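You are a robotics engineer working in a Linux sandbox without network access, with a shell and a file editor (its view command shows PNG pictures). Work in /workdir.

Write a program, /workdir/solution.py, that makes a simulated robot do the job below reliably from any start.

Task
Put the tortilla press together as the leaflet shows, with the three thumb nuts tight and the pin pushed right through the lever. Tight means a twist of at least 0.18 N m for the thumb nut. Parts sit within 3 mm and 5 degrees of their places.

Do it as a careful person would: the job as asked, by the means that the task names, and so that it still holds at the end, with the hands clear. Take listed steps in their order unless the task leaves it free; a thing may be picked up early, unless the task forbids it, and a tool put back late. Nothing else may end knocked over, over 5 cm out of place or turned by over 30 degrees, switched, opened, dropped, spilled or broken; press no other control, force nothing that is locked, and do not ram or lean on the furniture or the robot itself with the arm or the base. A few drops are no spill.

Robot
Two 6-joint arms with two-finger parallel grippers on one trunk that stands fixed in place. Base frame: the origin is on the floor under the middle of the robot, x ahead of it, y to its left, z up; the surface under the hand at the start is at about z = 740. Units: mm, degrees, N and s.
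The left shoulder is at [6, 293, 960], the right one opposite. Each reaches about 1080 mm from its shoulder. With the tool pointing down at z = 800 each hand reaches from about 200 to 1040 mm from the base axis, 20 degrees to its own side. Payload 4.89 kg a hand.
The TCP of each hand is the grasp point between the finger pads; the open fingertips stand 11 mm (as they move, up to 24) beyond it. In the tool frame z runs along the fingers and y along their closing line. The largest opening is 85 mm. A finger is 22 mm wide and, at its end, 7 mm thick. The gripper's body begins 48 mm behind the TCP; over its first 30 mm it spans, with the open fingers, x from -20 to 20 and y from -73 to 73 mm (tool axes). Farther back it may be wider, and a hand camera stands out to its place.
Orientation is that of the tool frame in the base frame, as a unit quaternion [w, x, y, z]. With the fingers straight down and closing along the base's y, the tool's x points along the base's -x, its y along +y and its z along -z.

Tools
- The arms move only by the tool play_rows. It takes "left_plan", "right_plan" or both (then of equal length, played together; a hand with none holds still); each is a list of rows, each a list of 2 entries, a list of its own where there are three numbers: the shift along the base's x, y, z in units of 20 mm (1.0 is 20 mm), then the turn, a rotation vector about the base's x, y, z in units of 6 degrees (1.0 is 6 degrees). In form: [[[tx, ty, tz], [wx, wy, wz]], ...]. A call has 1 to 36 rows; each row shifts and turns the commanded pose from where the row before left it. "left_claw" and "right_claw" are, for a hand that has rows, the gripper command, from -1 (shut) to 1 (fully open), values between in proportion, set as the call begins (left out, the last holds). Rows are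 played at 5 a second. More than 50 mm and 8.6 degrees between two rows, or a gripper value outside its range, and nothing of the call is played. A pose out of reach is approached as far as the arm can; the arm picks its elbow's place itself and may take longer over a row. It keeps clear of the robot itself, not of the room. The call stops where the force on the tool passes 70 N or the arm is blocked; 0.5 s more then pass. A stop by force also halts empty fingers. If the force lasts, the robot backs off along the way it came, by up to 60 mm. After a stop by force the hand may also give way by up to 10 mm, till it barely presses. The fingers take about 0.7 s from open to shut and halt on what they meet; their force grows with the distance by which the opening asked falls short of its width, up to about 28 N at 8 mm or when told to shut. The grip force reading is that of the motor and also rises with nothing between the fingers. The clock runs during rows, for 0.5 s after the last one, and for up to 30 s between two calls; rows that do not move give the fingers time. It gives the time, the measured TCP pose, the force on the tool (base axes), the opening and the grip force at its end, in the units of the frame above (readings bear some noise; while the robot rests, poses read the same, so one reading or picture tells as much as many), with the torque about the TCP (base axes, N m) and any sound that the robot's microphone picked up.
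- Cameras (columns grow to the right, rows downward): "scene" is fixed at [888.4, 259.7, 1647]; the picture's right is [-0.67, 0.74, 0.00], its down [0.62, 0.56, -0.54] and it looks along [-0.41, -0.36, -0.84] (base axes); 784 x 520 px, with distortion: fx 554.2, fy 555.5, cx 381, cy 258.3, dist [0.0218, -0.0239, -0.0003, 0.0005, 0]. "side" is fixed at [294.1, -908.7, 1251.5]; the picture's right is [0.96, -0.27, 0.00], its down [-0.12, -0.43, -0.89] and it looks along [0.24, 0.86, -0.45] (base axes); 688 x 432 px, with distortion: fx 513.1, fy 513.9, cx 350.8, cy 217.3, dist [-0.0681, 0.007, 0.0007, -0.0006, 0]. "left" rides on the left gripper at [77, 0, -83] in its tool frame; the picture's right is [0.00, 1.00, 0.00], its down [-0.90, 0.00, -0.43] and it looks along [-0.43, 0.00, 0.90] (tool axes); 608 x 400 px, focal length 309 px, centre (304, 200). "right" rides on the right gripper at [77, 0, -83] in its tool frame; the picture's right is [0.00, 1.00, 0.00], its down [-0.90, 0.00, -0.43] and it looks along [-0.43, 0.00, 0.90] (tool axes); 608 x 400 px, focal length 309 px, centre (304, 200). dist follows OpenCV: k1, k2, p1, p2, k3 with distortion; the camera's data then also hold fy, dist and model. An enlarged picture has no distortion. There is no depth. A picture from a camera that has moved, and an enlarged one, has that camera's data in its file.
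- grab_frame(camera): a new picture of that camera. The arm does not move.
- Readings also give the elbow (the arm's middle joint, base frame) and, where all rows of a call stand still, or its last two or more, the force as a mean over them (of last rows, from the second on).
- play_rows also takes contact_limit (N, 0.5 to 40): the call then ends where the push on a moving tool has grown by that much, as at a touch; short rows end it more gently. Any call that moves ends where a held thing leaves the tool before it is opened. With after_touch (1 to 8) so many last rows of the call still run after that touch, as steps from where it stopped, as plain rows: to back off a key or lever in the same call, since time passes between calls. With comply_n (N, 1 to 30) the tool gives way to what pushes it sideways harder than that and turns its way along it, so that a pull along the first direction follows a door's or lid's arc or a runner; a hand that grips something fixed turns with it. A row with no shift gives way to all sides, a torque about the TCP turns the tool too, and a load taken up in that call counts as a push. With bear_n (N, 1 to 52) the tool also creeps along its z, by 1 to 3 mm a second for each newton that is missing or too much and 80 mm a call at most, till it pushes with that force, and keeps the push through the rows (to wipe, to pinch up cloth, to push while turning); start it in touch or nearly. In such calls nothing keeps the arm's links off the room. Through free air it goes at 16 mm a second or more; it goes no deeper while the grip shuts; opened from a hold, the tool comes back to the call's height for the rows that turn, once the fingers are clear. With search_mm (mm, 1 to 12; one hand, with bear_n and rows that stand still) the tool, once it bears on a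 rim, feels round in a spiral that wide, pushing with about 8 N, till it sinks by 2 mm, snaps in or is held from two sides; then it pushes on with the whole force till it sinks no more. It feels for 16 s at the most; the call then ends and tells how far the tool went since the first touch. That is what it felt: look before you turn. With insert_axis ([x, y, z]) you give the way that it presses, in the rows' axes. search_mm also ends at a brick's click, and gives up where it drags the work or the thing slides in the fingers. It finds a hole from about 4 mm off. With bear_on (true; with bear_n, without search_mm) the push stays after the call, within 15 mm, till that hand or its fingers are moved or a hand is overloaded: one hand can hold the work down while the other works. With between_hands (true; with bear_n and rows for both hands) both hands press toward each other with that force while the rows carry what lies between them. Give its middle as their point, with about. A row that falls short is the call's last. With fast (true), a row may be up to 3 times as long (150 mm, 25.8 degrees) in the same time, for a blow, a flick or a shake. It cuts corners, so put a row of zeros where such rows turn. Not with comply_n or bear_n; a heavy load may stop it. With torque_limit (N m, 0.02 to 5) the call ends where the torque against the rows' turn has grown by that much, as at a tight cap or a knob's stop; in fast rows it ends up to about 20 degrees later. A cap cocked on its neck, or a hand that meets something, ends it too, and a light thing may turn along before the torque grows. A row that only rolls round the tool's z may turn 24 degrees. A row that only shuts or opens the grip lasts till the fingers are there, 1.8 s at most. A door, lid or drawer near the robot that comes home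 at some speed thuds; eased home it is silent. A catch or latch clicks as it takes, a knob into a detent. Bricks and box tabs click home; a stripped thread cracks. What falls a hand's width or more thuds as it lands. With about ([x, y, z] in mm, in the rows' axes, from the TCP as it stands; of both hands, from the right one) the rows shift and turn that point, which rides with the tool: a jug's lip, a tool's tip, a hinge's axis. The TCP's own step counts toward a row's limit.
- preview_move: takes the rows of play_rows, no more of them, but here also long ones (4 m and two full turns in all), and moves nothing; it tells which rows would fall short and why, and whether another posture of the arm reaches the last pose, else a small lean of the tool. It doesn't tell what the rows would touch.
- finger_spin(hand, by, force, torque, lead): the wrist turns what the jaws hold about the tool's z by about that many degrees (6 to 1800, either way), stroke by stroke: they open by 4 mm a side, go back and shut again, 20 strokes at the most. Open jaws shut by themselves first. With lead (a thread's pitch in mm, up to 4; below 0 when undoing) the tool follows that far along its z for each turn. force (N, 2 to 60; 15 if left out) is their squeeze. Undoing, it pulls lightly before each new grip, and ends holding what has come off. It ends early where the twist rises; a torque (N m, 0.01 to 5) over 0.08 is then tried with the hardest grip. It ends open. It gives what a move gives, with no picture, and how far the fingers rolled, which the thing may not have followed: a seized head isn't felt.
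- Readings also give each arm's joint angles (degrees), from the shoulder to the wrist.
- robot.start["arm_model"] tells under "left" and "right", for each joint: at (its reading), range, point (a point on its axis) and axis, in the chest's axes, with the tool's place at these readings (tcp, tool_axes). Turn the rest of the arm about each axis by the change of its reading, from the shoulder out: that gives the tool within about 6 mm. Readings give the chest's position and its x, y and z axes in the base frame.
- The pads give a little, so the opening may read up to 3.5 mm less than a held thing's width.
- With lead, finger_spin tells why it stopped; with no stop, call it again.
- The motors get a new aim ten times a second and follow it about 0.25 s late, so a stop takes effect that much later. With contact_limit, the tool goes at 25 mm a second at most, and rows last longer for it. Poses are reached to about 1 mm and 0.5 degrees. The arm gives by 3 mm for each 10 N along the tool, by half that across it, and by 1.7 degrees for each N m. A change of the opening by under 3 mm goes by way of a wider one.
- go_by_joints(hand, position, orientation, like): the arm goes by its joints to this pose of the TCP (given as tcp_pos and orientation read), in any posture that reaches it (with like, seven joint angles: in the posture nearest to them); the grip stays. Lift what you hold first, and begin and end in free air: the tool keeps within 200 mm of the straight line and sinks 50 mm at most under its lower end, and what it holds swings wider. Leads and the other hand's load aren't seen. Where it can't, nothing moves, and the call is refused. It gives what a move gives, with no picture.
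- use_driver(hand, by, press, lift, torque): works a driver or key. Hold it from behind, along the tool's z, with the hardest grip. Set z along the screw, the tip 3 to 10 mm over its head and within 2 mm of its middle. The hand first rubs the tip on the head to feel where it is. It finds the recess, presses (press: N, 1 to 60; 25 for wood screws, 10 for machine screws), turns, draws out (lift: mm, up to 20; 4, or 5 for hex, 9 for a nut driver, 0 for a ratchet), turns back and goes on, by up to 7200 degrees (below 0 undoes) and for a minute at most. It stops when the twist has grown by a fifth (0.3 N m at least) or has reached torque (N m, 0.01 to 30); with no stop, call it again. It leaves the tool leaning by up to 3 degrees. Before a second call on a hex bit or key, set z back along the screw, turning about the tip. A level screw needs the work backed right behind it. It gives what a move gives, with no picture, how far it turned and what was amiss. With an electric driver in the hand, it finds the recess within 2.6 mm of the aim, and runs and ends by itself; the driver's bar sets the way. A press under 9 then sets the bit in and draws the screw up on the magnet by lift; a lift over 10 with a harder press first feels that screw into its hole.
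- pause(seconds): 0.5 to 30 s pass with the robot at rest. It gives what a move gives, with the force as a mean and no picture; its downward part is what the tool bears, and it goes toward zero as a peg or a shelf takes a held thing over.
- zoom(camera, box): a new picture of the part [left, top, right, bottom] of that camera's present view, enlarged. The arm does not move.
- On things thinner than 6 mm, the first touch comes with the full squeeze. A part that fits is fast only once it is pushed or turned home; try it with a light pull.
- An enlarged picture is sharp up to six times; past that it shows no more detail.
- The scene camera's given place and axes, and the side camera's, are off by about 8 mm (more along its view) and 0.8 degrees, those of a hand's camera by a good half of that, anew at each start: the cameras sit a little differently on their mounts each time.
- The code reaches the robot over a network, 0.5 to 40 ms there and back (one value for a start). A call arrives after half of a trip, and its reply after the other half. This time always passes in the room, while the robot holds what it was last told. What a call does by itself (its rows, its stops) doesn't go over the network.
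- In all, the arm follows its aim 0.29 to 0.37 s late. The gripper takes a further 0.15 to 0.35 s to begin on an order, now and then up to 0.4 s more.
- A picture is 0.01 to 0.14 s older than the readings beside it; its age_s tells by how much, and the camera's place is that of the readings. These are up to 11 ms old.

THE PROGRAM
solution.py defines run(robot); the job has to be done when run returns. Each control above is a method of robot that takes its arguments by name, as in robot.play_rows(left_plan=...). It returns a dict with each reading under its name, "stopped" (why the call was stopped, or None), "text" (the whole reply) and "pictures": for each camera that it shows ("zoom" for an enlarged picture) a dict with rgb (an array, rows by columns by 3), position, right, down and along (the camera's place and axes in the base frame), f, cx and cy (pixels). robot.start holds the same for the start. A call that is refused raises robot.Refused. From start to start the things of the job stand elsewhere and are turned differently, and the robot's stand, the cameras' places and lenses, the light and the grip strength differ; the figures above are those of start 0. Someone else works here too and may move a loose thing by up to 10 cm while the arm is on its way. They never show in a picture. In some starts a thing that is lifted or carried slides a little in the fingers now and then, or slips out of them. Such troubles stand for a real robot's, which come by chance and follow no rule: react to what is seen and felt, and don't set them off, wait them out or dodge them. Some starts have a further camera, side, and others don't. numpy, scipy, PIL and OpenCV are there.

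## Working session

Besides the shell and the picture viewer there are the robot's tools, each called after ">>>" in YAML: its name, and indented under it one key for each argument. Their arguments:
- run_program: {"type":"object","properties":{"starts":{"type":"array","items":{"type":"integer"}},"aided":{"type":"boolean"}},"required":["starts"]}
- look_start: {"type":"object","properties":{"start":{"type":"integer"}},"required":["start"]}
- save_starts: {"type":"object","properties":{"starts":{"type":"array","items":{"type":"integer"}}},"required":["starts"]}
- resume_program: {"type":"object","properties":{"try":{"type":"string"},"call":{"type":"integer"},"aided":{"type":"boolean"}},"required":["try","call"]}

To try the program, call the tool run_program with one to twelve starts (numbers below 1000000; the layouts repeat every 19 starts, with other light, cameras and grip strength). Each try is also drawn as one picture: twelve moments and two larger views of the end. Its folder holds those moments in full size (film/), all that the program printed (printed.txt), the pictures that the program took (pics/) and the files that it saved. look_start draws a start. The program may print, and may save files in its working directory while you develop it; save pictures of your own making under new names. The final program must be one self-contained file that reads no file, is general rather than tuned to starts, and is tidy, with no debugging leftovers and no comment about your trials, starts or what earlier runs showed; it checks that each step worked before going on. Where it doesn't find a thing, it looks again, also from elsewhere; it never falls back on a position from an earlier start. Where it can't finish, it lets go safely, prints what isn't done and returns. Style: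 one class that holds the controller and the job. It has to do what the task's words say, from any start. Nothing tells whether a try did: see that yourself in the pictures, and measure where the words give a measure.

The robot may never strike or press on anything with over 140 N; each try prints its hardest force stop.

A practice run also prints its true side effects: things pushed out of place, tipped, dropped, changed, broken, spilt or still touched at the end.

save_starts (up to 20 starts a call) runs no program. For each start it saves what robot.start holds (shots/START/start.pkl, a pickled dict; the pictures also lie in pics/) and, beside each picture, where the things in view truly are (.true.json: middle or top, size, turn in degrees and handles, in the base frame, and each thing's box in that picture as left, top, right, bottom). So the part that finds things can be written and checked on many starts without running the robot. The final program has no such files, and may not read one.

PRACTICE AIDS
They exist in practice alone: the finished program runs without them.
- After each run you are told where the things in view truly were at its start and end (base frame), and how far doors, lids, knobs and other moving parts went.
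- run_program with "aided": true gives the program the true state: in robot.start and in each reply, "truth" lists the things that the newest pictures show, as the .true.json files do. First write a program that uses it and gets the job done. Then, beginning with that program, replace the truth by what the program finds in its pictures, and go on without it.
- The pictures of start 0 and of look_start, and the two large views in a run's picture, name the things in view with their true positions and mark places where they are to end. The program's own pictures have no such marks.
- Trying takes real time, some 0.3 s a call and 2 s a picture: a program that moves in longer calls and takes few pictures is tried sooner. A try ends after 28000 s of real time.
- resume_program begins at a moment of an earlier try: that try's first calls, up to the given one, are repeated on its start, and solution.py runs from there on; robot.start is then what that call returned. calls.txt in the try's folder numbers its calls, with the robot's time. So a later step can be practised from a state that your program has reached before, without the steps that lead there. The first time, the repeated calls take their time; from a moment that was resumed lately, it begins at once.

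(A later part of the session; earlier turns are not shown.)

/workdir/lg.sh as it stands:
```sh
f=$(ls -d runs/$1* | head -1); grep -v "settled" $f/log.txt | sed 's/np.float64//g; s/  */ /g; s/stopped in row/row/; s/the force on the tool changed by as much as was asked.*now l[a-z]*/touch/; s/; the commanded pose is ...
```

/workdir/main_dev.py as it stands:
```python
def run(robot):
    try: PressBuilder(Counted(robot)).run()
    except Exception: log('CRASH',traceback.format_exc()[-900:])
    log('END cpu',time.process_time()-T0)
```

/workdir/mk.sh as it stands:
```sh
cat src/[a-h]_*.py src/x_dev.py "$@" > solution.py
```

```bash
cd /workdir; X="base \[" W=200 sh lg.sh 030
```

```text
[129] press [489.8 -16.2 739.9][-0. -0. 0.5] [0.63] moved [-0.75 -1.19 -0.21] (0, 0, 0) (4, 4, 1.5)
[133] find block [578.2 -8. 797.3][ -0. -34.6 0.5] [0.81, 0.81, 0.43, 0.64] [236, 236, 62, 160] merit 0.83 off 13.27
[133] misses block along [-16.65 -16.46 0.74] across 19.36 
[133] grasp block slant 0.0 askew 0 dislike 18.71 False yaw 70.0
[136] before block 0.89 [-0.02 -0.44 1.27 -0.07 -0.8 0.11]
[139] stop row 3 (right hand): touch [579.95 -23.81 808.08] [-0.8, -0.1, 3.6] 12.2
[141] TROUBLE the block doesn't come free
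[147] press [494. -16.8 739.9][-0. -0. -1.2] [0.35] moved [ 4.18 -0.21 -1.51] (4, 0, -1.5) (4, 4, 1.5)
[155] seek plate [(0.73, [506.0, -17.0, 790.0], 0), (0.64, [506.0, -18.0, 789.0], 2)]
[159] press [498.9 -17.2 739.9][-0. -0. -1.] [0.62] moved [-0.52 -0.05 0.27] (0, 0, 0) (4, 4, 1.5)
[163] seek block [(0.87, [588.0, -17.0, 810.0], 101), (0.85, [588.0, -17.0, 809.0], 78)]
[163] find block [588.3 -17.4 809.5][128.1 -22.5 105.5] [0.85, 0.33, 0.37, 0.32] [274, 16, 34, 13] merit 0.87 off 14.18
[163] misses block along [-33.02 -33.15 -3.21] across 34.34 
[163] grasp block slant 11.1 askew 90.0 dislike 11.65 True yaw 70.13
[165] before block 0.9 [ 0.3 -0.57 0.55 -0.44 -0.33 -0.23]
[171] grip block 0.83 [ 0.1 0.1 -0.1 -0.1 0. -0.1]
[171] slide [-0.02 -0.03 0.14] [-0.02 -0. 0.1 ] turn [-0.06 0.05 -0.06]
[171] set down block [579. 168.5 770.7][-18.3 -31.6 -58.1] slant 55.0
[182] press [499.3 -16.8 741.5][-0. -0. -0.7] [0.68] moved [0.41 0.52 0.2 ] (0, 0, 0) (0, 0, 0)
[186] find block [583.5 160.6 756.1][ 0.1 0.1 -57.8] [0.94, 0.31, 0.94, 0.44] [276, 6, 276, 59] merit 0.92 off 17.16
[186] misses block along [32.26 32.27 32.26] across 195.1 
[186] grasp block slant 0.0 askew 0.0 dislike 0.0 True yaw 32.2
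[189] before block 0.94 [-0.29 -0.42 0.6 0.11 0.06 -0.04]
[193] grip block 0.9 [ 0.1 -0.3 -0.7 0.1 -0.1 -0.1]
[193] slide [ 0.02 -0.31 0.67] [ 0.14 -0.23 0.49] turn [ 0.13 -0.07 -0.09]
[194] stop row 12 (left hand): the held thing left the tool [577.64 23.66 840.67] [-0.9, 1.8, -0.2] 2.8
[194] TROUBLE the block slipped out of the fingers
[200] press [499.4 -16.1 741.5][-0. -0. -0.5] [0.69] moved [-0.27 0.31 0.02] (0, 0, 0) (0, 0, 0)
[204] seek block [(0.91, [578.0, 35.0, 790.0], 0), (0.9, [578.0, 35.0, 790.0], 0)]
[204] find block [577.9 35.2 790.5][ 0.3 -0.1 -20.2] [0.91, 0.24, 0.26, 0.32] [233, -26, -14, 11] merit 0.91 off 35.68
[204] misses block along [-2.12 -2.12 -2.12] across 63.72 
[204] grasp block slant 0.0 askew 0.0 dislike 0.8 True yaw -110.23
[207] before block 0.91 [ 0.09 0.67 1.63 -0.07 0.32 -0.27]
[213] grip block 0.83 [ 0.4 -0.1 -1.4 0. -0.6 -0.1]
[213] slide [0.04 0.45 1.37] [-0.1 0.07 0.85] turn [ 0.03 -0.56 -0.08]
[217] grip block 0.87 [ 0.5 -0. -0.9 0.1 0.1 -0. ]
[217] slide [-0.03 0.5 0.87] [-0.03 0.04 0.27] turn [ 0.07 0.15 -0.02]
[218] press [498.8 -16. 741.5][-0. -0. -0.9] [0.65] moved [-0.66 0.07 -0.35] (0, 0, 0) (0, 0, 0)
[220] stop row 15 (left hand): touch [603.4 -17.07 811.55] [0.0, -1.6, -0.9] 55.3
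[220] pushed block lacking 6.34 [0.0, -1.6, -0.9] [-0.06, 0.02, -0.03]
[221] remedy lacking 0.82 [12.1, 0.8, 5.1] ['the left tool went since the first touch: [-2.8, -0.9, -0.3]']
[222] stop row 3 (left hand): touch [600.7 -17.97 805.85] [1.8, -0.4, 0.6] 55.3
[222] pushed block lacking 0.72 [1.8, -0.4, 0.6] [0.02, -0.01, 0.03]
[229] press [498.4 -16.4 741.5][ 0. -0. -0.7] [0.61] moved [-1.05 -0.38 -0.18] (0, 0, 0) (4, 4, 1.5)
[233] find block [600.6 -17.6 788.4][ 0. -0. -0.7] [0.9, 0.9, 0.9, 0.71] [277, 277, 277, 192] merit 0.87 off 1.44
[233] misses block along [-0.05 -0.04 -0.05] across 1.48 [[-1.4, 0.2, 0.0], [-1.5, 0.2, 0.0], [-1.4, 0.2, 0.0]]
```

```bash
cd /workdir; sh mk.sh main_dev.py
```

```text
(no output)
```

>>> run_program:
  starts: [79,74,77,78,80,81,83,85,86,87]

```text
start 79: the program ran to its end; ended at 1635 s after 622 calls; force stops 0; side effects: none; picture: runs/031_start79/film.png
truly, at the start (base frame, mm): tortilla press base middle [688.0, 38.0, 773.0], turned -87.0 degrees; pressing plate middle [604.0, 270.0, 774.0], turned -90.0 degrees; hinge block middle [766.0, 270.0, 754.0], turned -90.0 degrees; lever fork middle [785.0, -200.0, 788.0], turned 74.0 degrees; press lever middle [658.0, -334.0, 759.0], turned -86.0 degrees; lever pin middle [686.0, -206.0, 766.0], turned -176.0 degrees; thumb nut middle [517.0, -152.0, 756.0], turned 111.0 degrees; thumb nut middle [557.0, -258.0, 756.0], turned 122.0 degrees; thumb nut middle [472.0, -224.0, 754.0], turned 89.0 degrees; plain parts board middle [651.0, 270.0, 744.0], turned -90.0 degrees; notched parts board middle [650.0, -246.0, 753.0], turned -86.0 degrees
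truly, at the end (base frame, mm): tortilla press base middle [689.0, 39.0, 773.0], turned -87.0 degrees; pressing plate middle [696.0, 39.0, 791.0], turned -87.0 degrees; hinge block middle [793.0, 44.0, 787.0], turned -87.0 degrees; lever fork middle [579.0, 33.0, 805.0], turned 93.0 degrees; press lever middle [690.0, 39.0, 829.0], turned -87.0 degrees; lever pin middle [578.0, 28.0, 828.0], turned -177.0 degrees; thumb nut middle [576.0, 93.0, 785.0], turned 159.0 degrees; thumb nut middle [803.0, 44.0, 801.0], turned 99.0 degrees; thumb nut middle [582.0, -27.0, 785.0], turned -171.0 degrees; plain parts board middle [651.0, 270.0, 744.0], turned -90.0 degrees; notched parts board middle [649.0, -246.0, 753.0], turned -86.0 degrees
The press is together.

start 74: the program ran to its end; ended at 1747 s after 650 calls; force stops 0; side effects: none; picture: runs/031_start74/film.png
truly, at the start (base frame, mm): tortilla press base middle [491.0, -15.0, 773.0], turned -90.0 degrees; pressing plate middle [431.0, 214.0, 774.0], turned -89.0 degrees; hinge block middle [593.0, 218.0, 754.0], turned -89.0 degrees; lever fork middle [630.0, -207.0, 788.0], turned -112.0 degrees; press lever middle [501.0, -362.0, 759.0], turned -89.0 degrees; lever pin middle [537.0, -237.0, 766.0], turned -179.0 degrees; thumb nut middle [462.0, -200.0, 756.0], turned 91.0 degrees; thumb nut middle [429.0, -311.0, 756.0], turned -164.0 degrees; thumb nut middle [348.0, -226.0, 756.0], turned -100.0 degrees; notched parts board middle [498.0, -274.0, 753.0], turned -89.0 degrees; plain parts board middle [478.0, 215.0, 744.0], turned -89.0 degrees; press leaflet middle [832.0, -68.0, 873.0], turned -79.0 degrees
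truly, at the end (base frame, mm): tortilla press base middle [488.0, -16.0, 773.0], turned -90.0 degrees; pressing plate middle [495.0, -16.0, 791.0], turned -90.0 degrees; hinge block middle [591.0, -15.0, 787.0], turned -89.0 degrees; lever fork middle [377.0, -17.0, 805.0], turned -90.0 degrees; press lever middle [489.0, -16.0, 829.0], turned -90.0 degrees; lever pin middle [378.0, -22.0, 828.0], turned -180.0 degrees; thumb nut middle [602.0, -16.0, 801.0], turned 69.0 degrees; thumb nut middle [378.0, -77.0, 785.0], turned -112.0 degrees; thumb nut middle [377.0, 43.0, 785.0], turned -50.0 degrees; notched parts board middle [498.0, -274.0, 753.0], turned -89.0 degrees; plain parts board middle [478.0, 215.0, 744.0], turned -89.0 degrees
Trouble: the block slipped out of the fingers
Trouble: the lever slipped out of the fingers
The press is together.

start 77: the program ran to its end; ended at 1721 s after 603 calls; force stops 0; side effects: none; picture: runs/031_start77/film.png
truly, at the start (base frame, mm): tortilla press base middle [499.0, -22.0, 773.0], turned -91.0 degrees; pressing plate middle [430.0, 208.0, 774.0], turned -92.0 degrees; hinge block middle [591.0, 202.0, 754.0], turned -92.0 degrees; lever fork middle [620.0, -270.0, 788.0], turned -96.0 degrees; press lever middle [496.0, -371.0, 759.0], turned -96.0 degrees; lever pin middle [546.0, -251.0, 766.0], turned 174.0 degrees; thumb nut middle [475.0, -205.0, 756.0], turned 84.0 degrees; thumb nut middle [517.0, -321.0, 756.0], turned -80.0 degrees; thumb nut middle [420.0, -250.0, 756.0], turned 27.0 degrees; notched parts board middle [503.0, -283.0, 753.0], turned -96.0 degrees; plain parts board middle [476.0, 206.0, 744.0], turned -92.0 degrees; press leaflet middle [823.0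, -68.0, 873.0], turned -99.0 degrees
truly, at the end (base frame, mm): tortilla press base middle [497.0, -22.0, 773.0], turned -91.0 degrees; pressing plate middle [503.0, -22.0, 791.0], turned -91.0 degrees; hinge block middle [601.0, -23.0, 787.0], turned -91.0 degrees; lever fork middle [387.0, -21.0, 805.0], turned -91.0 degrees; press lever middle [499.0, -21.0, 829.0], turned -90.0 degrees; lever pin middle [388.0, -26.0, 828.0], turned 180.0 degrees; thumb nut middle [387.0, 39.0, 785.0], turned 129.0 degrees; thumb nut middle [610.0, -24.0, 801.0], turned -113.0 degrees; thumb nut middle [386.0, -81.0, 785.0], turned 67.0 degrees; notched parts board middle [503.0, -283.0, 753.0], turned -96.0 degrees; plain parts board middle [476.0, 206.0, 744.0], turned -92.0 degrees
The press is together.

start 78: the program ran to its end; ended at 1763 s after 672 calls; force stops 0; side effects: none; picture: runs/031_start78/film.png
truly, at the start (base frame, mm): tortilla press base middle [493.0, 16.0, 773.0], turned -91.0 degrees; pressing plate middle [447.0, 253.0, 774.0], turned -88.0 degrees; hinge block middle [609.0, 258.0, 754.0], turned -88.0 degrees; lever fork middle [616.0, -195.0, 788.0], turned -90.0 degrees; press lever middle [548.0, -396.0, 751.0], turned -100.0 degrees; lever pin middle [540.0, -183.0, 766.0], turned -180.0 degrees; thumb nut middle [494.0, -115.0, 756.0], turned 7.0 degrees; thumb nut middle [424.0, -234.0, 756.0], turned -105.0 degrees; thumb nut middle [358.0, -204.0, 756.0], turned -85.0 degrees; press leaflet middle [817.0, -36.0, 873.0], turned -99.0 degrees; plain parts board middle [494.0, 254.0, 744.0], turned -88.0 degrees; notched parts board middle [501.0, -220.0, 753.0], turned -90.0 degrees
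truly, at the end (base frame, mm): tortilla press base middle [492.0, 17.0, 773.0], turned -92.0 degrees; pressing plate middle [497.0, 16.0, 791.0], turned -92.0 degrees; hinge block middle [594.0, 13.0, 787.0], turned -92.0 degrees; lever fork middle [381.0, 21.0, 805.0], turned -92.0 degrees; press lever middle [493.0, 17.0, 829.0], turned -92.0 degrees; lever pin middle [381.0, 16.0, 828.0], turned 178.0 degrees; thumb nut middle [605.0, 13.0, 801.0], turned -23.0 degrees; thumb nut middle [383.0, 80.0, 785.0], turned -56.0 degrees; thumb nut middle [379.0, -40.0, 785.0], turned -60.0 degrees; plain parts board middle [494.0, 254.0, 744.0], turned -88.0 degrees; notched parts board middle [501.0, -220.0, 753.0], turned -90.0 degrees
Trouble: the lever slipped out of the fingers
Trouble: the lever slipped out of the fingers
Trouble: the lever slipped out of the fingers
Trouble: the lever slipped out of the fingers
The press is together.

start 80: the program ran to its end; ended at 1740 s after 647 calls; force stops 0; side effects: none; picture: runs/031_start80/film.png
truly, at the start (base frame, mm): tortilla press base middle [629.0, 44.0, 773.0], turned -87.0 degrees; pressing plate middle [584.0, 263.0, 774.0], turned -90.0 degrees; hinge block middle [745.0, 263.0, 754.0], turned -90.0 degrees; lever fork middle [766.0, -146.0, 788.0], turned -74.0 degrees; press lever middle [653.0, -308.0, 759.0], turned -90.0 degrees; lever pin middle [690.0, -183.0, 766.0], turned -180.0 degrees; thumb nut middle [624.0, -137.0, 756.0], turned 48.0 degrees; thumb nut middle [647.0, -256.0, 756.0], turned -84.0 degrees; thumb nut middle [482.0, -177.0, 750.0], turned -37.0 degrees; plain parts board middle [630.0, 263.0, 744.0], turned -90.0 degrees; notched parts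 board middle [651.0, -220.0, 753.0], turned -90.0 degrees
truly, at the end (base frame, mm): tortilla press base middle [626.0, 42.0, 773.0], turned -86.0 degrees; pressing plate middle [633.0, 41.0, 791.0], turned -85.0 degrees; hinge block middle [730.0, 50.0, 787.0], turned -86.0 degrees; lever fork middle [517.0, 33.0, 805.0], turned -85.0 degrees; press lever middle [627.0, 42.0, 829.0], turned -86.0 degrees; lever pin middle [516.0, 28.0, 828.0], turned -175.0 degrees; thumb nut middle [512.0, 94.0, 785.0], turned 104.0 degrees; thumb nut middle [740.0, 51.0, 801.0], turned -78.0 degrees; thumb nut middle [521.0, -26.0, 785.0], turned 13.0 degrees; plain parts board middle [630.0, 263.0, 744.0], turned -90.0 degrees; notched parts board middle [650.0, -220.0, 753.0], turned -90.0 degrees
Trouble: the block slipped out of the fingers
The press is together.

start 81: the program ran to its end; ended at 1822 s after 666 calls; force stops 0; side effects: none; picture: runs/031_start81/film.png
truly, at the start (base frame, mm): tortilla press base middle [706.0, -50.0, 773.0], turned -92.0 degrees; pressing plate middle [604.0, 170.0, 774.0], turned -90.0 degrees; hinge block middle [766.0, 170.0, 754.0], turned -90.0 degrees; lever fork middle [878.0, -364.0, 757.0], turned 96.0 degrees; press lever middle [653.0, -408.0, 759.0], turned -90.0 degrees; lever pin middle [690.0, -283.0, 766.0], turned -180.0 degrees; thumb nut middle [630.0, -231.0, 756.0], turned -107.0 degrees; thumb nut middle [597.0, -310.0, 756.0], turned 161.0 degrees; thumb nut middle [529.0, -258.0, 756.0], turned 14.0 degrees; plain parts board middle [651.0, 170.0, 744.0], turned -90.0 degrees; notched parts board middle [651.0, -320.0, 753.0], turned -90.0 degrees
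truly, at the end (base frame, mm): tortilla press base middle [704.0, -49.0, 773.0], turned -92.0 degrees; pressing plate middle [711.0, -49.0, 791.0], turned -92.0 degrees; hinge block middle [807.0, -53.0, 787.0], turned -92.0 degrees; lever fork middle [593.0, -44.0, 805.0], turned 88.0 degrees; press lever middle [705.0, -48.0, 829.0], turned -92.0 degrees; lever pin middle [594.0, -50.0, 828.0], turned 178.0 degrees; thumb nut middle [596.0, 15.0, 785.0], turned -54.0 degrees; thumb nut middle [591.0, -105.0, 785.0], turned -145.0 degrees; thumb nut middle [818.0, -53.0, 801.0], turned 5.0 degrees; notched parts board middle [651.0, -320.0, 753.0], turned -90.0 degrees
The press is together.

start 83: the program ran to its end; ended at 1721 s after 641 calls; force stops 0; side effects: none; picture: runs/031_start83/film.png
truly, at the start (base frame, mm): tortilla press base middle [452.0, -2.0, 773.0], turned -91.0 degrees; pressing plate middle [454.0, 208.0, 774.0], turned -90.0 degrees; hinge block middle [649.0, 62.0, 751.0], turned -120.0 degrees; lever fork middle [617.0, -242.0, 788.0], turned -89.0 degrees; press lever middle [428.0, -361.0, 759.0], turned -85.0 degrees; lever pin middle [541.0, -230.0, 766.0], turned -179.0 degrees; thumb nut middle [496.0, -189.0, 756.0], turned -45.0 degrees; thumb nut middle [452.0, -295.0, 756.0], turned 158.0 degrees; thumb nut middle [380.0, -251.0, 756.0], turned 134.0 degrees; plain parts board middle [501.0, 208.0, 744.0], turned -90.0 degrees; notched parts board middle [502.0, -268.0, 753.0], turned -89.0 degrees; press leaflet middle [840.0, -37.0, 873.0], turned -91.0 degrees
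truly, at the end (base frame, mm): tortilla press base middle [450.0, -3.0, 773.0], turned -91.0 degrees; pressing plate middle [456.0, -3.0, 791.0], turned -91.0 degrees; hinge block middle [553.0, -6.0, 787.0], turned -92.0 degrees; lever fork middle [339.0, 1.0, 805.0], turned -91.0 degrees; press lever middle [451.0, -2.0, 829.0], turned -92.0 degrees; lever pin middle [339.0, -4.0, 828.0], turned 179.0 degrees; thumb nut middle [563.0, -6.0, 801.0], turned -52.0 degrees; thumb nut middle [341.0, 60.0, 785.0], turned -111.0 degrees; thumb nut middle [338.0, -60.0, 785.0], turned -173.0 degrees; notched parts board middle [502.0, -268.0, 753.0], turned -89.0 degrees; plain parts board middle [501.0, 208.0, 744.0], turned -90.0 degrees
Trouble: the fingers didn't close on the second nut as they should
The press is together.

start 85: the program ran to its end; ended at 1570 s after 604 calls; force stops 0; side effects: none; picture: runs/031_start85/film.png
truly, at the start (base frame, mm): tortilla press base middle [619.0, 76.0, 773.0], turned -89.0 degrees; pressing plate middle [494.0, 301.0, 774.0], turned -87.0 degrees; hinge block middle [655.0, 311.0, 754.0], turned -87.0 degrees; lever fork middle [692.0, -233.0, 788.0], turned 72.0 degrees; press lever middle [533.0, -361.0, 755.0], turned -116.0 degrees; lever pin middle [593.0, -139.0, 766.0], turned -174.0 degrees; thumb nut middle [516.0, -109.0, 756.0], turned 96.0 degrees; thumb nut middle [545.0, -217.0, 756.0], turned 145.0 degrees; thumb nut middle [416.0, -179.0, 756.0], turned 63.0 degrees; plain parts board middle [540.0, 304.0, 744.0], turned -87.0 degrees; notched parts board middle [558.0, -180.0, 753.0], turned -84.0 degrees; press leaflet middle [905.0, 29.0, 873.0], turned -94.0 degrees
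truly, at the end (base frame, mm): tortilla press base middle [617.0, 75.0, 773.0], turned -88.0 degrees; pressing plate middle [623.0, 75.0, 791.0], turned -88.0 degrees; hinge block middle [720.0, 78.0, 787.0], turned -88.0 degrees; lever fork middle [507.0, 71.0, 805.0], turned 92.0 degrees; press lever middle [619.0, 77.0, 829.0], turned -88.0 degrees; lever pin middle [508.0, 66.0, 828.0], turned -177.0 degrees; thumb nut middle [504.0, 131.0, 785.0], turned 130.0 degrees; thumb nut middle [730.0, 79.0, 801.0], turned 127.0 degrees; thumb nut middle [508.0, 11.0, 785.0], turned 94.0 degrees; plain parts board middle [540.0, 304.0, 744.0], turned -87.0 degrees; notched parts board middle [558.0, -180.0, 753.0], turned -84.0 degrees
The press is together.

start 86: the program ran to its end; ended at 1816 s after 696 calls; force stops 0; side effects: none; picture: runs/031_start86/film.png
truly, at the start (base frame, mm): tortilla press base middle [581.0, 81.0, 773.0], turned -92.0 degrees; pressing plate middle [548.0, 297.0, 774.0], turned -90.0 degrees; hinge block middle [710.0, 296.0, 754.0], turned -90.0 degrees; lever fork middle [723.0, -106.0, 788.0], turned -70.0 degrees; press lever middle [610.0, -255.0, 759.0], turned -91.0 degrees; lever pin middle [650.0, -131.0, 766.0], turned 179.0 degrees; thumb nut middle [514.0, -83.0, 756.0], turned 79.0 degrees; thumb nut middle [556.0, -205.0, 756.0], turned -144.0 degrees; thumb nut middle [474.0, -141.0, 756.0], turned 111.0 degrees; plain parts board middle [595.0, 297.0, 744.0], turned -90.0 degrees; notched parts board middle [610.0, -167.0, 753.0], turned -91.0 degrees
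truly, at the end (base frame, mm): tortilla press base middle [580.0, 81.0, 773.0], turned -92.0 degrees; pressing plate middle [586.0, 81.0, 791.0], turned -92.0 degrees; hinge block middle [683.0, 79.0, 787.0], turned -91.0 degrees; lever fork middle [470.0, 85.0, 805.0], turned -92.0 degrees; press lever middle [581.0, 81.0, 829.0], turned -92.0 degrees; lever pin middle [469.0, 79.0, 828.0], turned 178.0 degrees; thumb nut middle [472.0, 145.0, 785.0], turned -26.0 degrees; thumb nut middle [694.0, 78.0, 801.0], turned 152.0 degrees; thumb nut middle [468.0, 25.0, 785.0], turned 158.0 degrees; plain parts board middle [595.0, 297.0, 744.0], turned -90.0 degrees
Trouble: the block is no longer where it was
Trouble: the second nut slipped out of the fingers
The press is together.

start 87: the program ran to its end; ended at 1775 s after 648 calls; force stops 0; side effects: none; picture: runs/031_start87/film.png
truly, at the start (base frame, mm): tortilla press base middle [702.0, 61.0, 773.0], turned 94.0 degrees; pressing plate middle [604.0, 320.0, 774.0], turned -90.0 degrees; hinge block middle [766.0, 320.0, 754.0], turned -90.0 degrees; lever fork middle [764.0, -148.0, 788.0], turned -87.0 degrees; press lever middle [656.0, -267.0, 759.0], turned -87.0 degrees; lever pin middle [688.0, -140.0, 766.0], turned -177.0 degrees; thumb nut middle [600.0, -119.0, 756.0], turned 115.0 degrees; thumb nut middle [666.0, -217.0, 756.0], turned -51.0 degrees; thumb nut middle [493.0, -170.0, 756.0], turned -91.0 degrees; notched parts board middle [650.0, -179.0, 753.0], turned -87.0 degrees; plain parts board middle [651.0, 320.0, 744.0], turned -90.0 degrees; press leaflet middle [956.0, 29.0, 873.0], turned -89.0 degrees
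truly, at the end (base frame, mm): tortilla press base middle [701.0, 59.0, 773.0], turned 93.0 degrees; pressing plate middle [695.0, 59.0, 791.0], turned 93.0 degrees; hinge block middle [597.0, 54.0, 787.0], turned 93.0 degrees; lever fork middle [812.0, 65.0, 805.0], turned -87.0 degrees; press lever middle [699.0, 59.0, 829.0], turned 93.0 degrees; lever pin middle [811.0, 70.0, 828.0], turned 3.0 degrees; thumb nut middle [815.0, 5.0, 785.0], turned 161.0 degrees; thumb nut middle [588.0, 53.0, 801.0], turned -80.0 degrees; thumb nut middle [808.0, 125.0, 785.0], turned -140.0 degrees; plain parts board middle [651.0, 320.0, 744.0], turned -90.0 degrees
Trouble: the fingers didn't close on the first nut as they should
The press is together.
```

```bash
cd /workdir; ls runs/031_start78* | grep -v -E "^ov_|^state_"; X="press \[|base \[|misses|ROUND|slide|find fork|find third" W=170 sh lg.sh 031_start78 | awk '/find lever/{p=1} p' | head -40; for r in 83 87; do W=170 sh lg.sh 031_start$r | grep -B4 -A6 "didn't close" | grep -v -E "press|base"; done
```

```text
calls.txt
film
film.png
log.txt
pics
printed.txt
solution.py
[518] find lever [ 546.7 -394.9 750.1][ 0.2 -0.3 -10. ] [0.91, 0.91, 0.91, 0.86] [284, 284, 283, 259] merit 0.89 off 1.35
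[518] grasp lever slant 0.0 askew 0.0 dislike 0.0 True yaw -9.97
[521] before lever 0.92 [ 0.07 -0.11 -0.28 -0.25 -1.09 0.09]
[525] grip lever 0.64 [ 0. 0. 0. 0. -0.2 0.2]
[527] stop row 9 (right hand): the held thing left the tool [ 528.26 -290.42 793.57] [0.4, 0.6, -0.2] 0.3
[527] TROUBLE the lever slipped out of the fingers
[538] seek lever [(0.86, [540.0, -349.0, 750.0], 0), (0.84, [540.0, -349.0, 751.0], 0)]
[538] find lever [ 539.7 -349.1 750.2][ 0.3 -0.4 -2.1] [0.92, 0.05, 0.09, 0.11] [247, -99, -93, -79] merit 0.86 off 63.71
[538] grasp lever slant 0.0 askew 0 dislike 6.34 False yaw -0.0
[541] before lever 0.92 [-0.07 0.11 -0.24 -0.37 -0.7 0.01]
[545] grip lever 0.32 [ 0.1 -0.1 -1. 0. 0.1 -0.1]
[545] swung lever 0.78 [-0.7 0.4 -0.1 0.1 -0.3 -1.8]
[545] set down lever [ 479.7 -269.3 761.5][ 0.2 -0.4 -0.3] slant 0.0
[549] stop row 5 (right hand): touch [ 466.08 -270.05 793.67] [1.1, -0.1, 3.5] 0.0
[549] TROUBLE the lever slipped out of the fingers
[560] find lever [ 479.9 -257.1 758.5][-0.9 -0.4 2.6] [0.88, 0.88, 0.88, 0.82] [219, 219, 219, 199] merit 0.85 off 15.08
[560] grasp lever slant 1.0 askew 0.0 dislike 0.0 True yaw 2.61
[563] before lever 0.86 [-0.74 -0.09 -0.68 0.96 -0.99 -0.01]
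[567] stop row 6 (right hand): the held thing left the tool [ 474.55 -257.73 794.94] [0.3, -0.2, 0.0] 0.1
[567] TROUBLE the lever slipped out of the fingers
[578] find lever [ 480.2 -257.6 758.2][-0.2 -0.3 2.9] [0.86, 0.86, 0.86, 0.81] [217, 217, 217, 196] merit 0.87 off 19.47
[578] grasp lever slant 0.0 askew 0.0 dislike 0.0 True yaw 2.87
[581] before lever 0.86 [-0.46 -0.1 -0.54 0.69 -1.29 0.01]
[585] grip lever 0.62 [ 0. -0. 0. -0. -0.1 0. ]
[586] TROUBLE the lever slipped out of the fingers
[597] seek lever [(0.83, [479.0, -261.0, 759.0], 1), (0.77, [479.0, -261.0, 759.0], 91)]
[597] find lever [ 479.1 -260.6 758.7][ 1.1 -0.2 0.6] [0.85, 0.34, 0.39, 0.42] [207, 20, 44, 51] merit 0.83 off 45.16
[597] grasp lever slant 1.16 askew 0.0 dislike 0.8 True yaw 0.6
[600] before lever 0.85 [-0.26 -0.16 -0.95 -0.35 -0.85 0.06]
[604] grip lever 0.74 [ 0.1 0.1 0. -0. 0. -0. ]
[608] grip lever 0.75 [ 0.4 -0. -0.9 0. 0.4 -0. ]
[611] stop row 20 (right hand): the force on the tool changed by as much as was asked; the commanded pose now [516.65 16.49 845.73] [-0.1, -0.2, 0.9] 22.1
[611] pushed lever lacking 0.88 [-0.1, -0.2, 0.9] [0.0, -0.03, -0.01]
[622] find lever [492.6 16.3 830. ][ 0. 0. -2.1] [0.82, 0.82, 0.82, 0.76] [215, 215, 215, 199] merit 0.77 off 0.64
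[631] seek pin [(0.73, [540.0, -182.0, 765.0], 21), (0.63, [541.0, -182.0, 761.0], 29)]
[631] find pin [ 539.7 -201.2 765. ][11.8 11.8 89.3] [0.77, 0.6, 0.6, 0.77] [133, 84, 84, 131] merit 0.73 off 7.91
[631] grasp pin slant 0.0 askew 0.0 dislike 0.0 True yaw 89.86
[634] before pin 0.8 [-0.17 -0.36 1.29 0.07 -0.02 -0.05]
[638] grip pin 0.67 [ 0.2 -0.4 -1.2 -0. 0.1 0.7]
[640] grip pin 0.71 [ 0. 0. -0.3 -0. -0.2 0.1]
[278] find second nut [ 452.3 -294.4 756.9][ -0. -0. -52.3] [0.87, 0.86, 0.86, 0.49] [108, 108, 107, 52] merit 0.89 off 2.02
[278] misses second nut along [34.06 34.06] across 373.2 
[278] grasp second nut slant 0.0 askew 0.0 dislike 0.0 True yaw -7.34
[281] before second nut 0.8 [-0.06 -0.3 0.22 0.18 0.48 0.03]
[283] TROUBLE the fingers didn't close on the second nut as they should
[285] ROUND fork 3 right
[294] find fork [340.4 2.8 765.9][ 0.1 0.1 -1.6] [0.83, 0.83, 0.83] [432, 432, 432] merit 0.82 off 0.27
[294] misses fork along [-0.85 -0.84 -0.84] across 0.73 [[-0.1, 0.6, 0.8], [-0.4, 0.6, 0.8], [-0.2, 0.6, 0.8]]
[294] ROUND second nut 2 right
[122] find first nut [ 665.5 -216.8 756.6][ -0.1 0.6 158.5] [0.87, 0.86, 0.87, 0.5] [108, 108, 108, 54] merit 0.87 off 3.89
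[122] misses first nut along [50.67 50.67] across 281.51 
[122] grasp first nut slant 0.0 askew 0.0 dislike 0.0 True yaw 53.53
[125] before first nut 0.82 [-0.17 -0.18 0.36 0.22 0.14 0.31]
[128] TROUBLE the fingers didn't close on the first nut as they should
[130] ROUND block 3 right
[139] find block [597.4 54.6 787.4][ 0.2 0.2 -176.2] [0.84, 0.84, 0.84, 0.65] [251, 251, 251, 168] merit 0.85 off 0.27
[139] misses block along [-0.55 -0.56 -0.56] across 0.35 [[0.3, -0.1, 0.6], [0.3, -0.1, 0.6], [0.3, -0.1, 0.6]]
[139] ROUND first nut 2 right
```

```bash
cd /workdir && cat mk.sh main_dev.py && wc -l src/*.py && cat src/a_geom.py src/b_models.py
```

```text
cat src/[a-h]_*.py src/x_dev.py "$@" > solution.py
def run(robot):
    try: PressBuilder(Counted(robot)).run()
    except Exception: log('CRASH',traceback.format_exc()[-900:])
    log('END cpu',time.process_time()-T0)
  203 src/a_geom.py
  109 src/b_models.py
  124 src/c_edges.py
  306 src/d_search.py
   48 src/e_room.py
   69 src/f_arm.py
   92 src/g_plan.py
  770 src/h_ctl.py
   32 src/x_dev.py
 1753 total
import collections
import functools
import itertools
from types import SimpleNamespace

import cv2
import numpy as np
from scipy.ndimage import maximum_filter1d
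from scipy.spatial.transform import Rotation

X, Y, Z = np.eye(3)


# ---------------------------------------------------------------- poses (4 x 4, mm)

def unit(v):
    return v / np.maximum(np.linalg.norm(v, axis=-1, keepdims=True), 1e-9)


def shift(*v):
    pose = np.eye(4)
    pose[:3, 3] = np.hstack(v)
    return pose


def turn(axis, degrees=1.0):
    pose = np.eye(4)
    pose[:3, :3] = Rotation.from_rotvec(np.multiply(axis, degrees), degrees=True).as_matrix()
    return pose


def turns(axis, count):
    return [turn(axis, 360 * k / count) for k in range(count)]


def frame(x, y, z, origin):
    pose = np.eye(4)
    pose[:3] = np.column_stack([x, y, z, origin])
    return pose


def inv(pose):
    return np.linalg.inv(pose)


def carry(pose, points):
    return np.asarray(points, float) @ pose[:3, :3].T + pose[:3, 3]


def turn_between(a, b):
    """The rotation vector, in degrees and base axes, that turns pose a into pose b."""
    return Rotation.from_matrix(b[:3, :3] @ a[:3, :3].T).as_rotvec(degrees=True)


def nudge(pose, twist, centre):
    """The pose shifted by twist[:3] and turned about centre by twist[3:] degrees."""
    return shift(centre + twist[:3]) @ turn(twist[3:]) @ shift(-centre) @ pose


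def turn_onto(a, b):
    """The least turn that lays the direction a along b."""
    return frame(*Rotation.align_vectors([b], [a])[0].as_matrix().T, np.zeros(3))


def heading(v):
    return np.degrees(np.arctan2(v[1], v[0]))


def wrap(degrees):
    return (degrees + 180.0) % 360.0 - 180.0


def lean(v):
    """The angle of unit vectors from straight up."""
    return np.degrees(np.arccos(np.clip(v[..., 2], -1, 1)))


# ---------------------------------------------------------------- shapes

def prism(outline, axis, low, high, paint):
    """A convex outline in the two other coordinates, drawn out along one coordinate axis."""
    outline = np.asarray(outline, float)
    ends = [np.insert(outline, axis, at, axis=1) for at in (low, high)]
    corners = np.vstack(ends)
    nexts = [np.roll(end, -1, axis=0) for end in ends]
    sides = unit(np.cross(nexts[0] - ends[0], np.eye(3)[axis]))
    sides *= np.sign(np.sum(sides * (ends[0] - corners.mean(0)), axis=1))[:, None]
    normals = np.vstack([sides, -np.eye(3)[axis], np.eye(3)[axis]])
    edges = [*zip(ends[0], nexts[0]), *zip(ends[1], nexts[1]), *zip(*ends)]
    return SimpleNamespace(corners=corners, normals=normals, offsets=(corners @ normals.T).max(0),
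                           edges=edges, paint=paint, round=None)


def box(xs, ys, zs, paint):
    return prism([(xs[0], ys[0]), (xs[1], ys[0]), (xs[1], ys[1]), (xs[0], ys[1])], 2, *zs, paint)


def rod(axis, at, low, high, radii, paint, rims=()):
    """A cylinder or cone along a coordinate axis; rims lists the ends (0, 1) that show an edge."""
    radii = np.broadcast_to(np.asarray(radii, float), 2)
    along = np.eye(3)[axis]
    centres = np.array([np.insert(np.asarray(at, float), axis, v) for v in (low, high)])
    angles = np.arange(12) * np.pi / 6
    spokes = np.insert(np.column_stack([np.cos(angles), np.sin(angles)]), axis, 0, axis=1)
    corners = np.vstack([c + r * spokes for c, r in zip(centres, radii)])
    normals = np.vstack([unit(spokes + along * (radii[0] - radii[1]) / (high - low)), -along, along])
    offsets = (corners @ normals.T).max(0)
    offsets[:12] -= 0.05 * radii.max()
    edges = [e for end in rims for e in ring(axis, at, (low, high)[end], radii[end])]
    return SimpleNamespace(corners=corners, normals=normals, offsets=offsets, edges=edges,
                           paint=paint, round=(centres, radii))


def ring(axis, at, level, radius):
    count = 16 if radius < 6 else 32
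    angles = np.arange(count + 1) * 2 * np.pi / count
    flat = np.add(at, radius / np.cos(np.pi / count) * np.column_stack([np.cos(angles), np.sin(angles)]))
    points = np.insert(flat, axis, level, axis=1)
    return list(zip(points[:-1], points[1:]))


def depth_in(solids, points):
    """How deep each point lies in the solids; below zero, about how far it is from them."""
    return np.max([(s.offsets - points @ s.normals.T).min(-1) for s in solids], axis=0)


def shape(solids, holes=(), spacing=2.5, **traits):
    """A thing's model: its solids, and points with directions on every edge that can show.

    Its traits: mark, its telling paint; same, the turns that leave it as it is; twins, those that
    nearly do; ups, the ways up in which it can rest; perches, the heights over the table at which it
    may lie; rights, the lean from which it still falls upright; grips, each a point, a closing line,
    a width, and how far beyond the point the fingertips may go.
    """
    points, tangents, line = [], [], []
    edges = [e for s in solids for e in s.edges]
    for k, (a, b) in enumerate([*edges, *itertools.chain(*holes)]):
        length = np.linalg.norm(b - a)
        count = max(1, int(length / (spacing * max(1, length / 100))))
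        on_edge = a + (b - a) * (np.arange(count)[:, None] + 0.5) / count
        tangent = (b - a) / length
        if k < len(edges) and length > 3:
            u = unit(np.cross(tangent, [0.31, 0.53, 0.79]))
            angles = (np.arange(48) + 0.37) * np.pi / 24
            around = 0.4 * (np.outer(np.cos(angles), u) + np.outer(np.sin(angles), np.cross(tangent, u)))
            filled = (depth_in(solids, on_edge[:, None] + around) > 0).mean(1)
            on_edge = on_edge[(np.abs(filled - 0.5) > 0.03) & (filled < 0.9)]
        points.extend(on_edge)
        tangents.extend([tangent] * len(on_edge))
        line.extend([k] * len(on_edge))
    corners = np.vstack([s.corners for s in solids])
    points = np.reshape(points, (-1, 3))
    traits = {"same": [np.eye(4)], "twins": [], "ups": [Z], "perches": (0, 8), "grips": [], "rights": 60, **traits}
    return SimpleNamespace(solids=solids, points=points, tangents=np.reshape(tangents, (-1, 3)),
                           line=np.array(line, int), corners=corners, outline=np.vstack([corners, points]),
                           middle=(corners.min(0) + corners.max(0)) / 2, size=np.ptp(corners, axis=0).max(), **traits)


def joined(pieces):
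    """One model made of several, each given with its pose in their common frame."""
    solids = []
    for model, pose in pieces:
        for s in model.solids:
            normals = s.normals @ pose[:3, :3].T
            solids.append(SimpleNamespace(normals=normals, offsets=s.offsets + normals @ pose[:3, 3],
                                          round=s.round and (carry(pose, s.round[0]), s.round[1])))
    points = np.vstack([carry(pose, model.points) for model, pose in pieces])
    return SimpleNamespace(solids=solids, points=points, middle=points.mean(0),
                           tangents=np.vstack([model.tangents @ pose[:3, :3].T for model, pose in pieces]),
                           line=np.concatenate([model.line + 2000 * k for k, (model, _) in enumerate(pieces)]))


def hidden(solids, eye, points):
    """Whether a solid stands between the eye and each point."""
    result = np.zeros(len(points), bool)
    for s in solids:
        room = s.offsets - 0.15 - s.normals @ eye
        rate = (points - eye) @ s.normals.T
        at = room / np.where(np.abs(rate) < 1e-9, 1e-9, rate)
        enter = np.where(rate <= -1e-9, at, 0).max(1)
        leave = np.where(rate > -1e-9, at, 1).min(1)
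        result |= enter < np.minimum(leave, 1)
    return result


def visible_edges(model, eye):
    """Points and directions of the edges and round outlines that an eye in the part's frame sees."""
    points, tangents, line = [model.points], [model.tangents], [model.line]
    for k, s in enumerate(model.solids):
        if s.round is not None:
            (a, b), radii = s.round
            side = unit(np.cross(b - a, eye - a))
            count = max(2, int(np.linalg.norm(b - a) / 2))
            share = (np.arange(count)[:, None] + 0.5) / count
            for sign in (-1, 1):
                p, q = a + sign * radii[0] * side, b + sign * radii[1] * side
                points.append(p + (q - p) * share)
                tangents.append(np.tile(unit(q - p), (count, 1)))
                line.append(np.full(count, 1000 + 2 * k + (sign > 0)))
    points, tangents, line = np.vstack(points), np.vstack(tangents), np.concatenate(line)
    seen = ~hidden(model.solids, eye, points)
    return points[seen], tangents[seen], line[seen]


# ---------------------------------------------------------------- the parts
# The press's frame: x runs from the fork to the hinge, z up, the origin under the base's middle.

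def base_shape():
    solids = [box((-132.4, 132.4), (-85, 85), (0, 25), "dark"),
              prism([(76.5, 25), (86.7, 25), (86.7, 38.3), (84.2, 40.8), (76.5, 40.8)], 1, -55, 55, "dark"),
              box((86.7, 96), (-55, 55), (25, 30.5), "dark"),
              prism([(96, 25), (131.4, 25), (131.4, 40.8), (98.5, 40.8), (96, 38.3)], 1, -55, 55, "dark"),
              rod(2, (114.5, 0), 40.8, 66.2, 2.95, "steel", [1])]
    for side in (-1, 1):
        solids += [rod(2, (114.5, 34.1 * side), 40.8, 47, 3, "steel"),
                   rod(2, (-111, 60.2 * side), 25, 49.7, 2.95, "steel", [1])]
    return shape(solids, mark="dark", perches=(0,))


def plate_shape():
    ridge = [(-59.3, 18.5), (59.3, 18.5), (59.3, 37.6), (23.9, 52.6), (-23.9, 52.6), (-59.3, 37.6)]
    ear = [(75.5, 0), (108.2, 0), (112.2, 4), (112.2, 14.5), (108.2, 18.5), (75.5, 18.5)]
    return shape([box((-75, 75.5), (-75.6, 75.6), (0, 18.5), "light"), prism(ridge, 0, -2.3, 27.5, "dark"),
                  prism(ear, 1, -75.6, -56.6, "light"), prism(ear, 1, 56.6, 75.6, "light"),
                  rod(1, (103.2, 10), -56.6, 56.6, 4, "steel")],
                 mark="dark", perches=(0, 8, 25), grips=[((12.6, 0, 36), X, 30, (12, 7))])


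def block_shape():
    holes = [ring(2, (10.45, y), z, 3.95) for y in (-34.1, 0, 34.1) for z in (-6, 6)]
    return shape([box((-27.5, 27.5), (-48, 48), (-6, 6), "dark")], holes, mark="dark", same=turns(X, 2),
                 twins=[turn(Z, 180)], ups=[Z, Z, Z, X, Y],
                 grips=[((0, 0, 0), X, 55, (3.7, 2)), ((15, 0, 0), Z, 12, (8,)), ((-15, 0, 0), Z, 12, (8,))])


def fork_shape():
    solids = [box((-17, 17), (-76, 76), (0, 11.6), "dark"), box((-17, 17), (-24, 24), (11.6, 51.8), "dark"),
              box((-17, 17), (-24, -12), (51.8, 80), "dark"), box((-17, 17), (12, 24), (51.8, 80), "dark")]
    holes = [ring(2, (0, y), z, 4) for y in (-60.3, 60.3) for z in (0, 11.6)]
    holes += [ring(1, (0, 64.3), y, 4.7) for y in (-24, -12, 12, 24)]
    return shape(solids, holes, mark="dark", same=turns(Z, 2), ups=[Z, Z, X, unit(X + Z), unit(4 * Y - 3 * Z), -Z],
                 rights=24, grips=[((0, 0, 54), Y, 48, (8, 3)), ((0, 0, 38), X, 34, (10, 4))])


def lever_shape():
    solids = [box((-123.2, 58.8), (-11, 11), (-11, 11), "light"), rod(0, (0, 0), 58.8, 72, 7.8, "red"),
              rod(0, (0, 0), 72, 104, (7.8, 10.6), "red"), rod(0, (0, 0), 104, 116, 10.6, "red"),
              rod(0, (0, 0), 116, 123.8, (10.6, 5), "red", [1])]
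    holes = [ring(1, (-112, 0), y, 4.8) for y in (-11, 11)]
    return shape(solids, holes, mark="red", same=turns(X, 2), twins=[turn(X, 90)], ups=[Z, Y],
                 grips=[((x, 0, 0), way, 22, (7, 4)) for x in (-5, 25, -35) for way in (Y, Z)])


def pin_shape():
    return shape([rod(0, (0, 0), -20.1, -18.8, (7, 9.4), "black", [0]), rod(0, (0, 0), -18.8, 0, 9.4, "black", [1]),
                  rod(0, (0, 0), 0, 52, 4, "steel"), rod(0, (0, 0), 52, 58.5, (4, 1.9), "steel", [1])],
                 spacing=1.5, mark="black", same=turns(X, 24), ups=[Z, Z, Z, X], perches=(0, 8, 17),
                 grips=[((-13.5, 0, 0), Y, 19, (8, 6, 4))])


def nut_shape():
    angles = np.arange(49) * np.pi / 24
    spokes, knurl = np.column_stack([np.cos(angles), np.sin(angles)]), 0.55 * np.cos(12 * angles)[:, None]
    rims = [np.insert((radius + knurl) * spokes, 2, z, axis=1) for radius, z in ((13.3, -3.7), (13, 8.5))]
    return shape([rod(2, (0, 0), -3.7, 8.5, 13.9, "brass"), rod(2, (0, 0), -8.5, -3.7, 8.4, "brass", [0])],
                 [list(zip(rim, rim[1:])) for rim in rims] + [ring(2, (0, 0), z, 3.4) for z in (-8.5, 8.5)],
                 mark="brass", same=turns(Z, 12), twins=[shift(0, 0, 5) @ turn(X, 180)], ups=[Z, -Z, X],
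                 rights=24, grips=[((0, 0, 2.5), turn(Z, 15)[:3, 0], 27, (8, 5.5, 3, 1))])


def board_shape(width):
    return shape([box((-160, 160), (-width / 2, width / 2), (0, 8), "pale")], mark="pale", same=turns(Z, 2), perches=(0,))


NUTS = ("first nut", "second nut", "third nut")
LOOSE = ("plate", "lever", "fork", "block", *NUTS, "pin")
BOARDS = ("wide board", "narrow board")
PARTS = {"base": base_shape(), "plate": plate_shape(), "block": block_shape(), "fork": fork_shape(),
         "lever": lever_shape(), "pin": pin_shape(), **dict.fromkeys(NUTS, nut_shape()),
         "wide board": board_shape(230), "narrow board": board_shape(210),
         "pin's rest": shape([box((3, 45), (-9, 9), (-20, -4.5), "pale")]),
         "leaflet": shape([prism([(0, 0), (40, 0), (136, 265), (135, 265)], 1, -210, 210, "grey")], mark="grey")}


# ---------------------------------------------------------------- the hand

CAMERA = frame(Y, unit(np.array([-0.9027, 0, -0.4303])), unit(np.array([-0.4303, 0, 0.9027])), (77, 0, -83))
DOWN = turn(Y, 180)


def tip_reach(gap):
    """How far the fingertips stand beyond the TCP at this opening."""
    return np.sqrt(57.5 ** 2 - (gap / 2 - 5.7) ** 2) - 33


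@functools.cache
def hand_shape(gap):
    """The gripper, its camera and the wrist in the tool's frame, at an opening in whole mm."""
    pad, tip = gap / 2, tip_reach(gap)
    out, back = 64 + 0.09 * gap, -63 - 0.3 * gap
    solids = [box((-20, 20), (-42, 42), (-100, -48), "black"), box((-40, 40), (-40, 40), (-200, -100), "black"),
              box((-56, -29), (-18, 18), (-124, -83), "black")]
    for outline, width in (([(pad, tip), (pad + 7.5, tip), (pad + 7.5, tip - 7), (pad, tip - 7)], 11),
                           ([(pad, tip - 6), (pad + 13.5, tip - 6), (pad + 13.5, tip - 39), (pad, tip - 39)], 11),
                           ([(pad, tip - 37), (pad + 14, tip - 37), (pad + 32, tip - 46), (out, back),
                             (out - 4, back - 8), (8, -90)], 14),
                           ([(pad, tip - 42), (pad + 14, tip - 42), (20, -80), (7, -85)], 18)):
        solids += [prism(np.multiply(outline, (side, 1)), 0, -width, width, "black") for side in (-1, 1)]
    seen = list(solids)
    solids += [box((40, 102), (-16, 16), (-126, -82), "black"), box((-62, 62), (-62, 62), (-310, -190), "black")]
    return shape(solids, spacing=4, in_view=seen)
```

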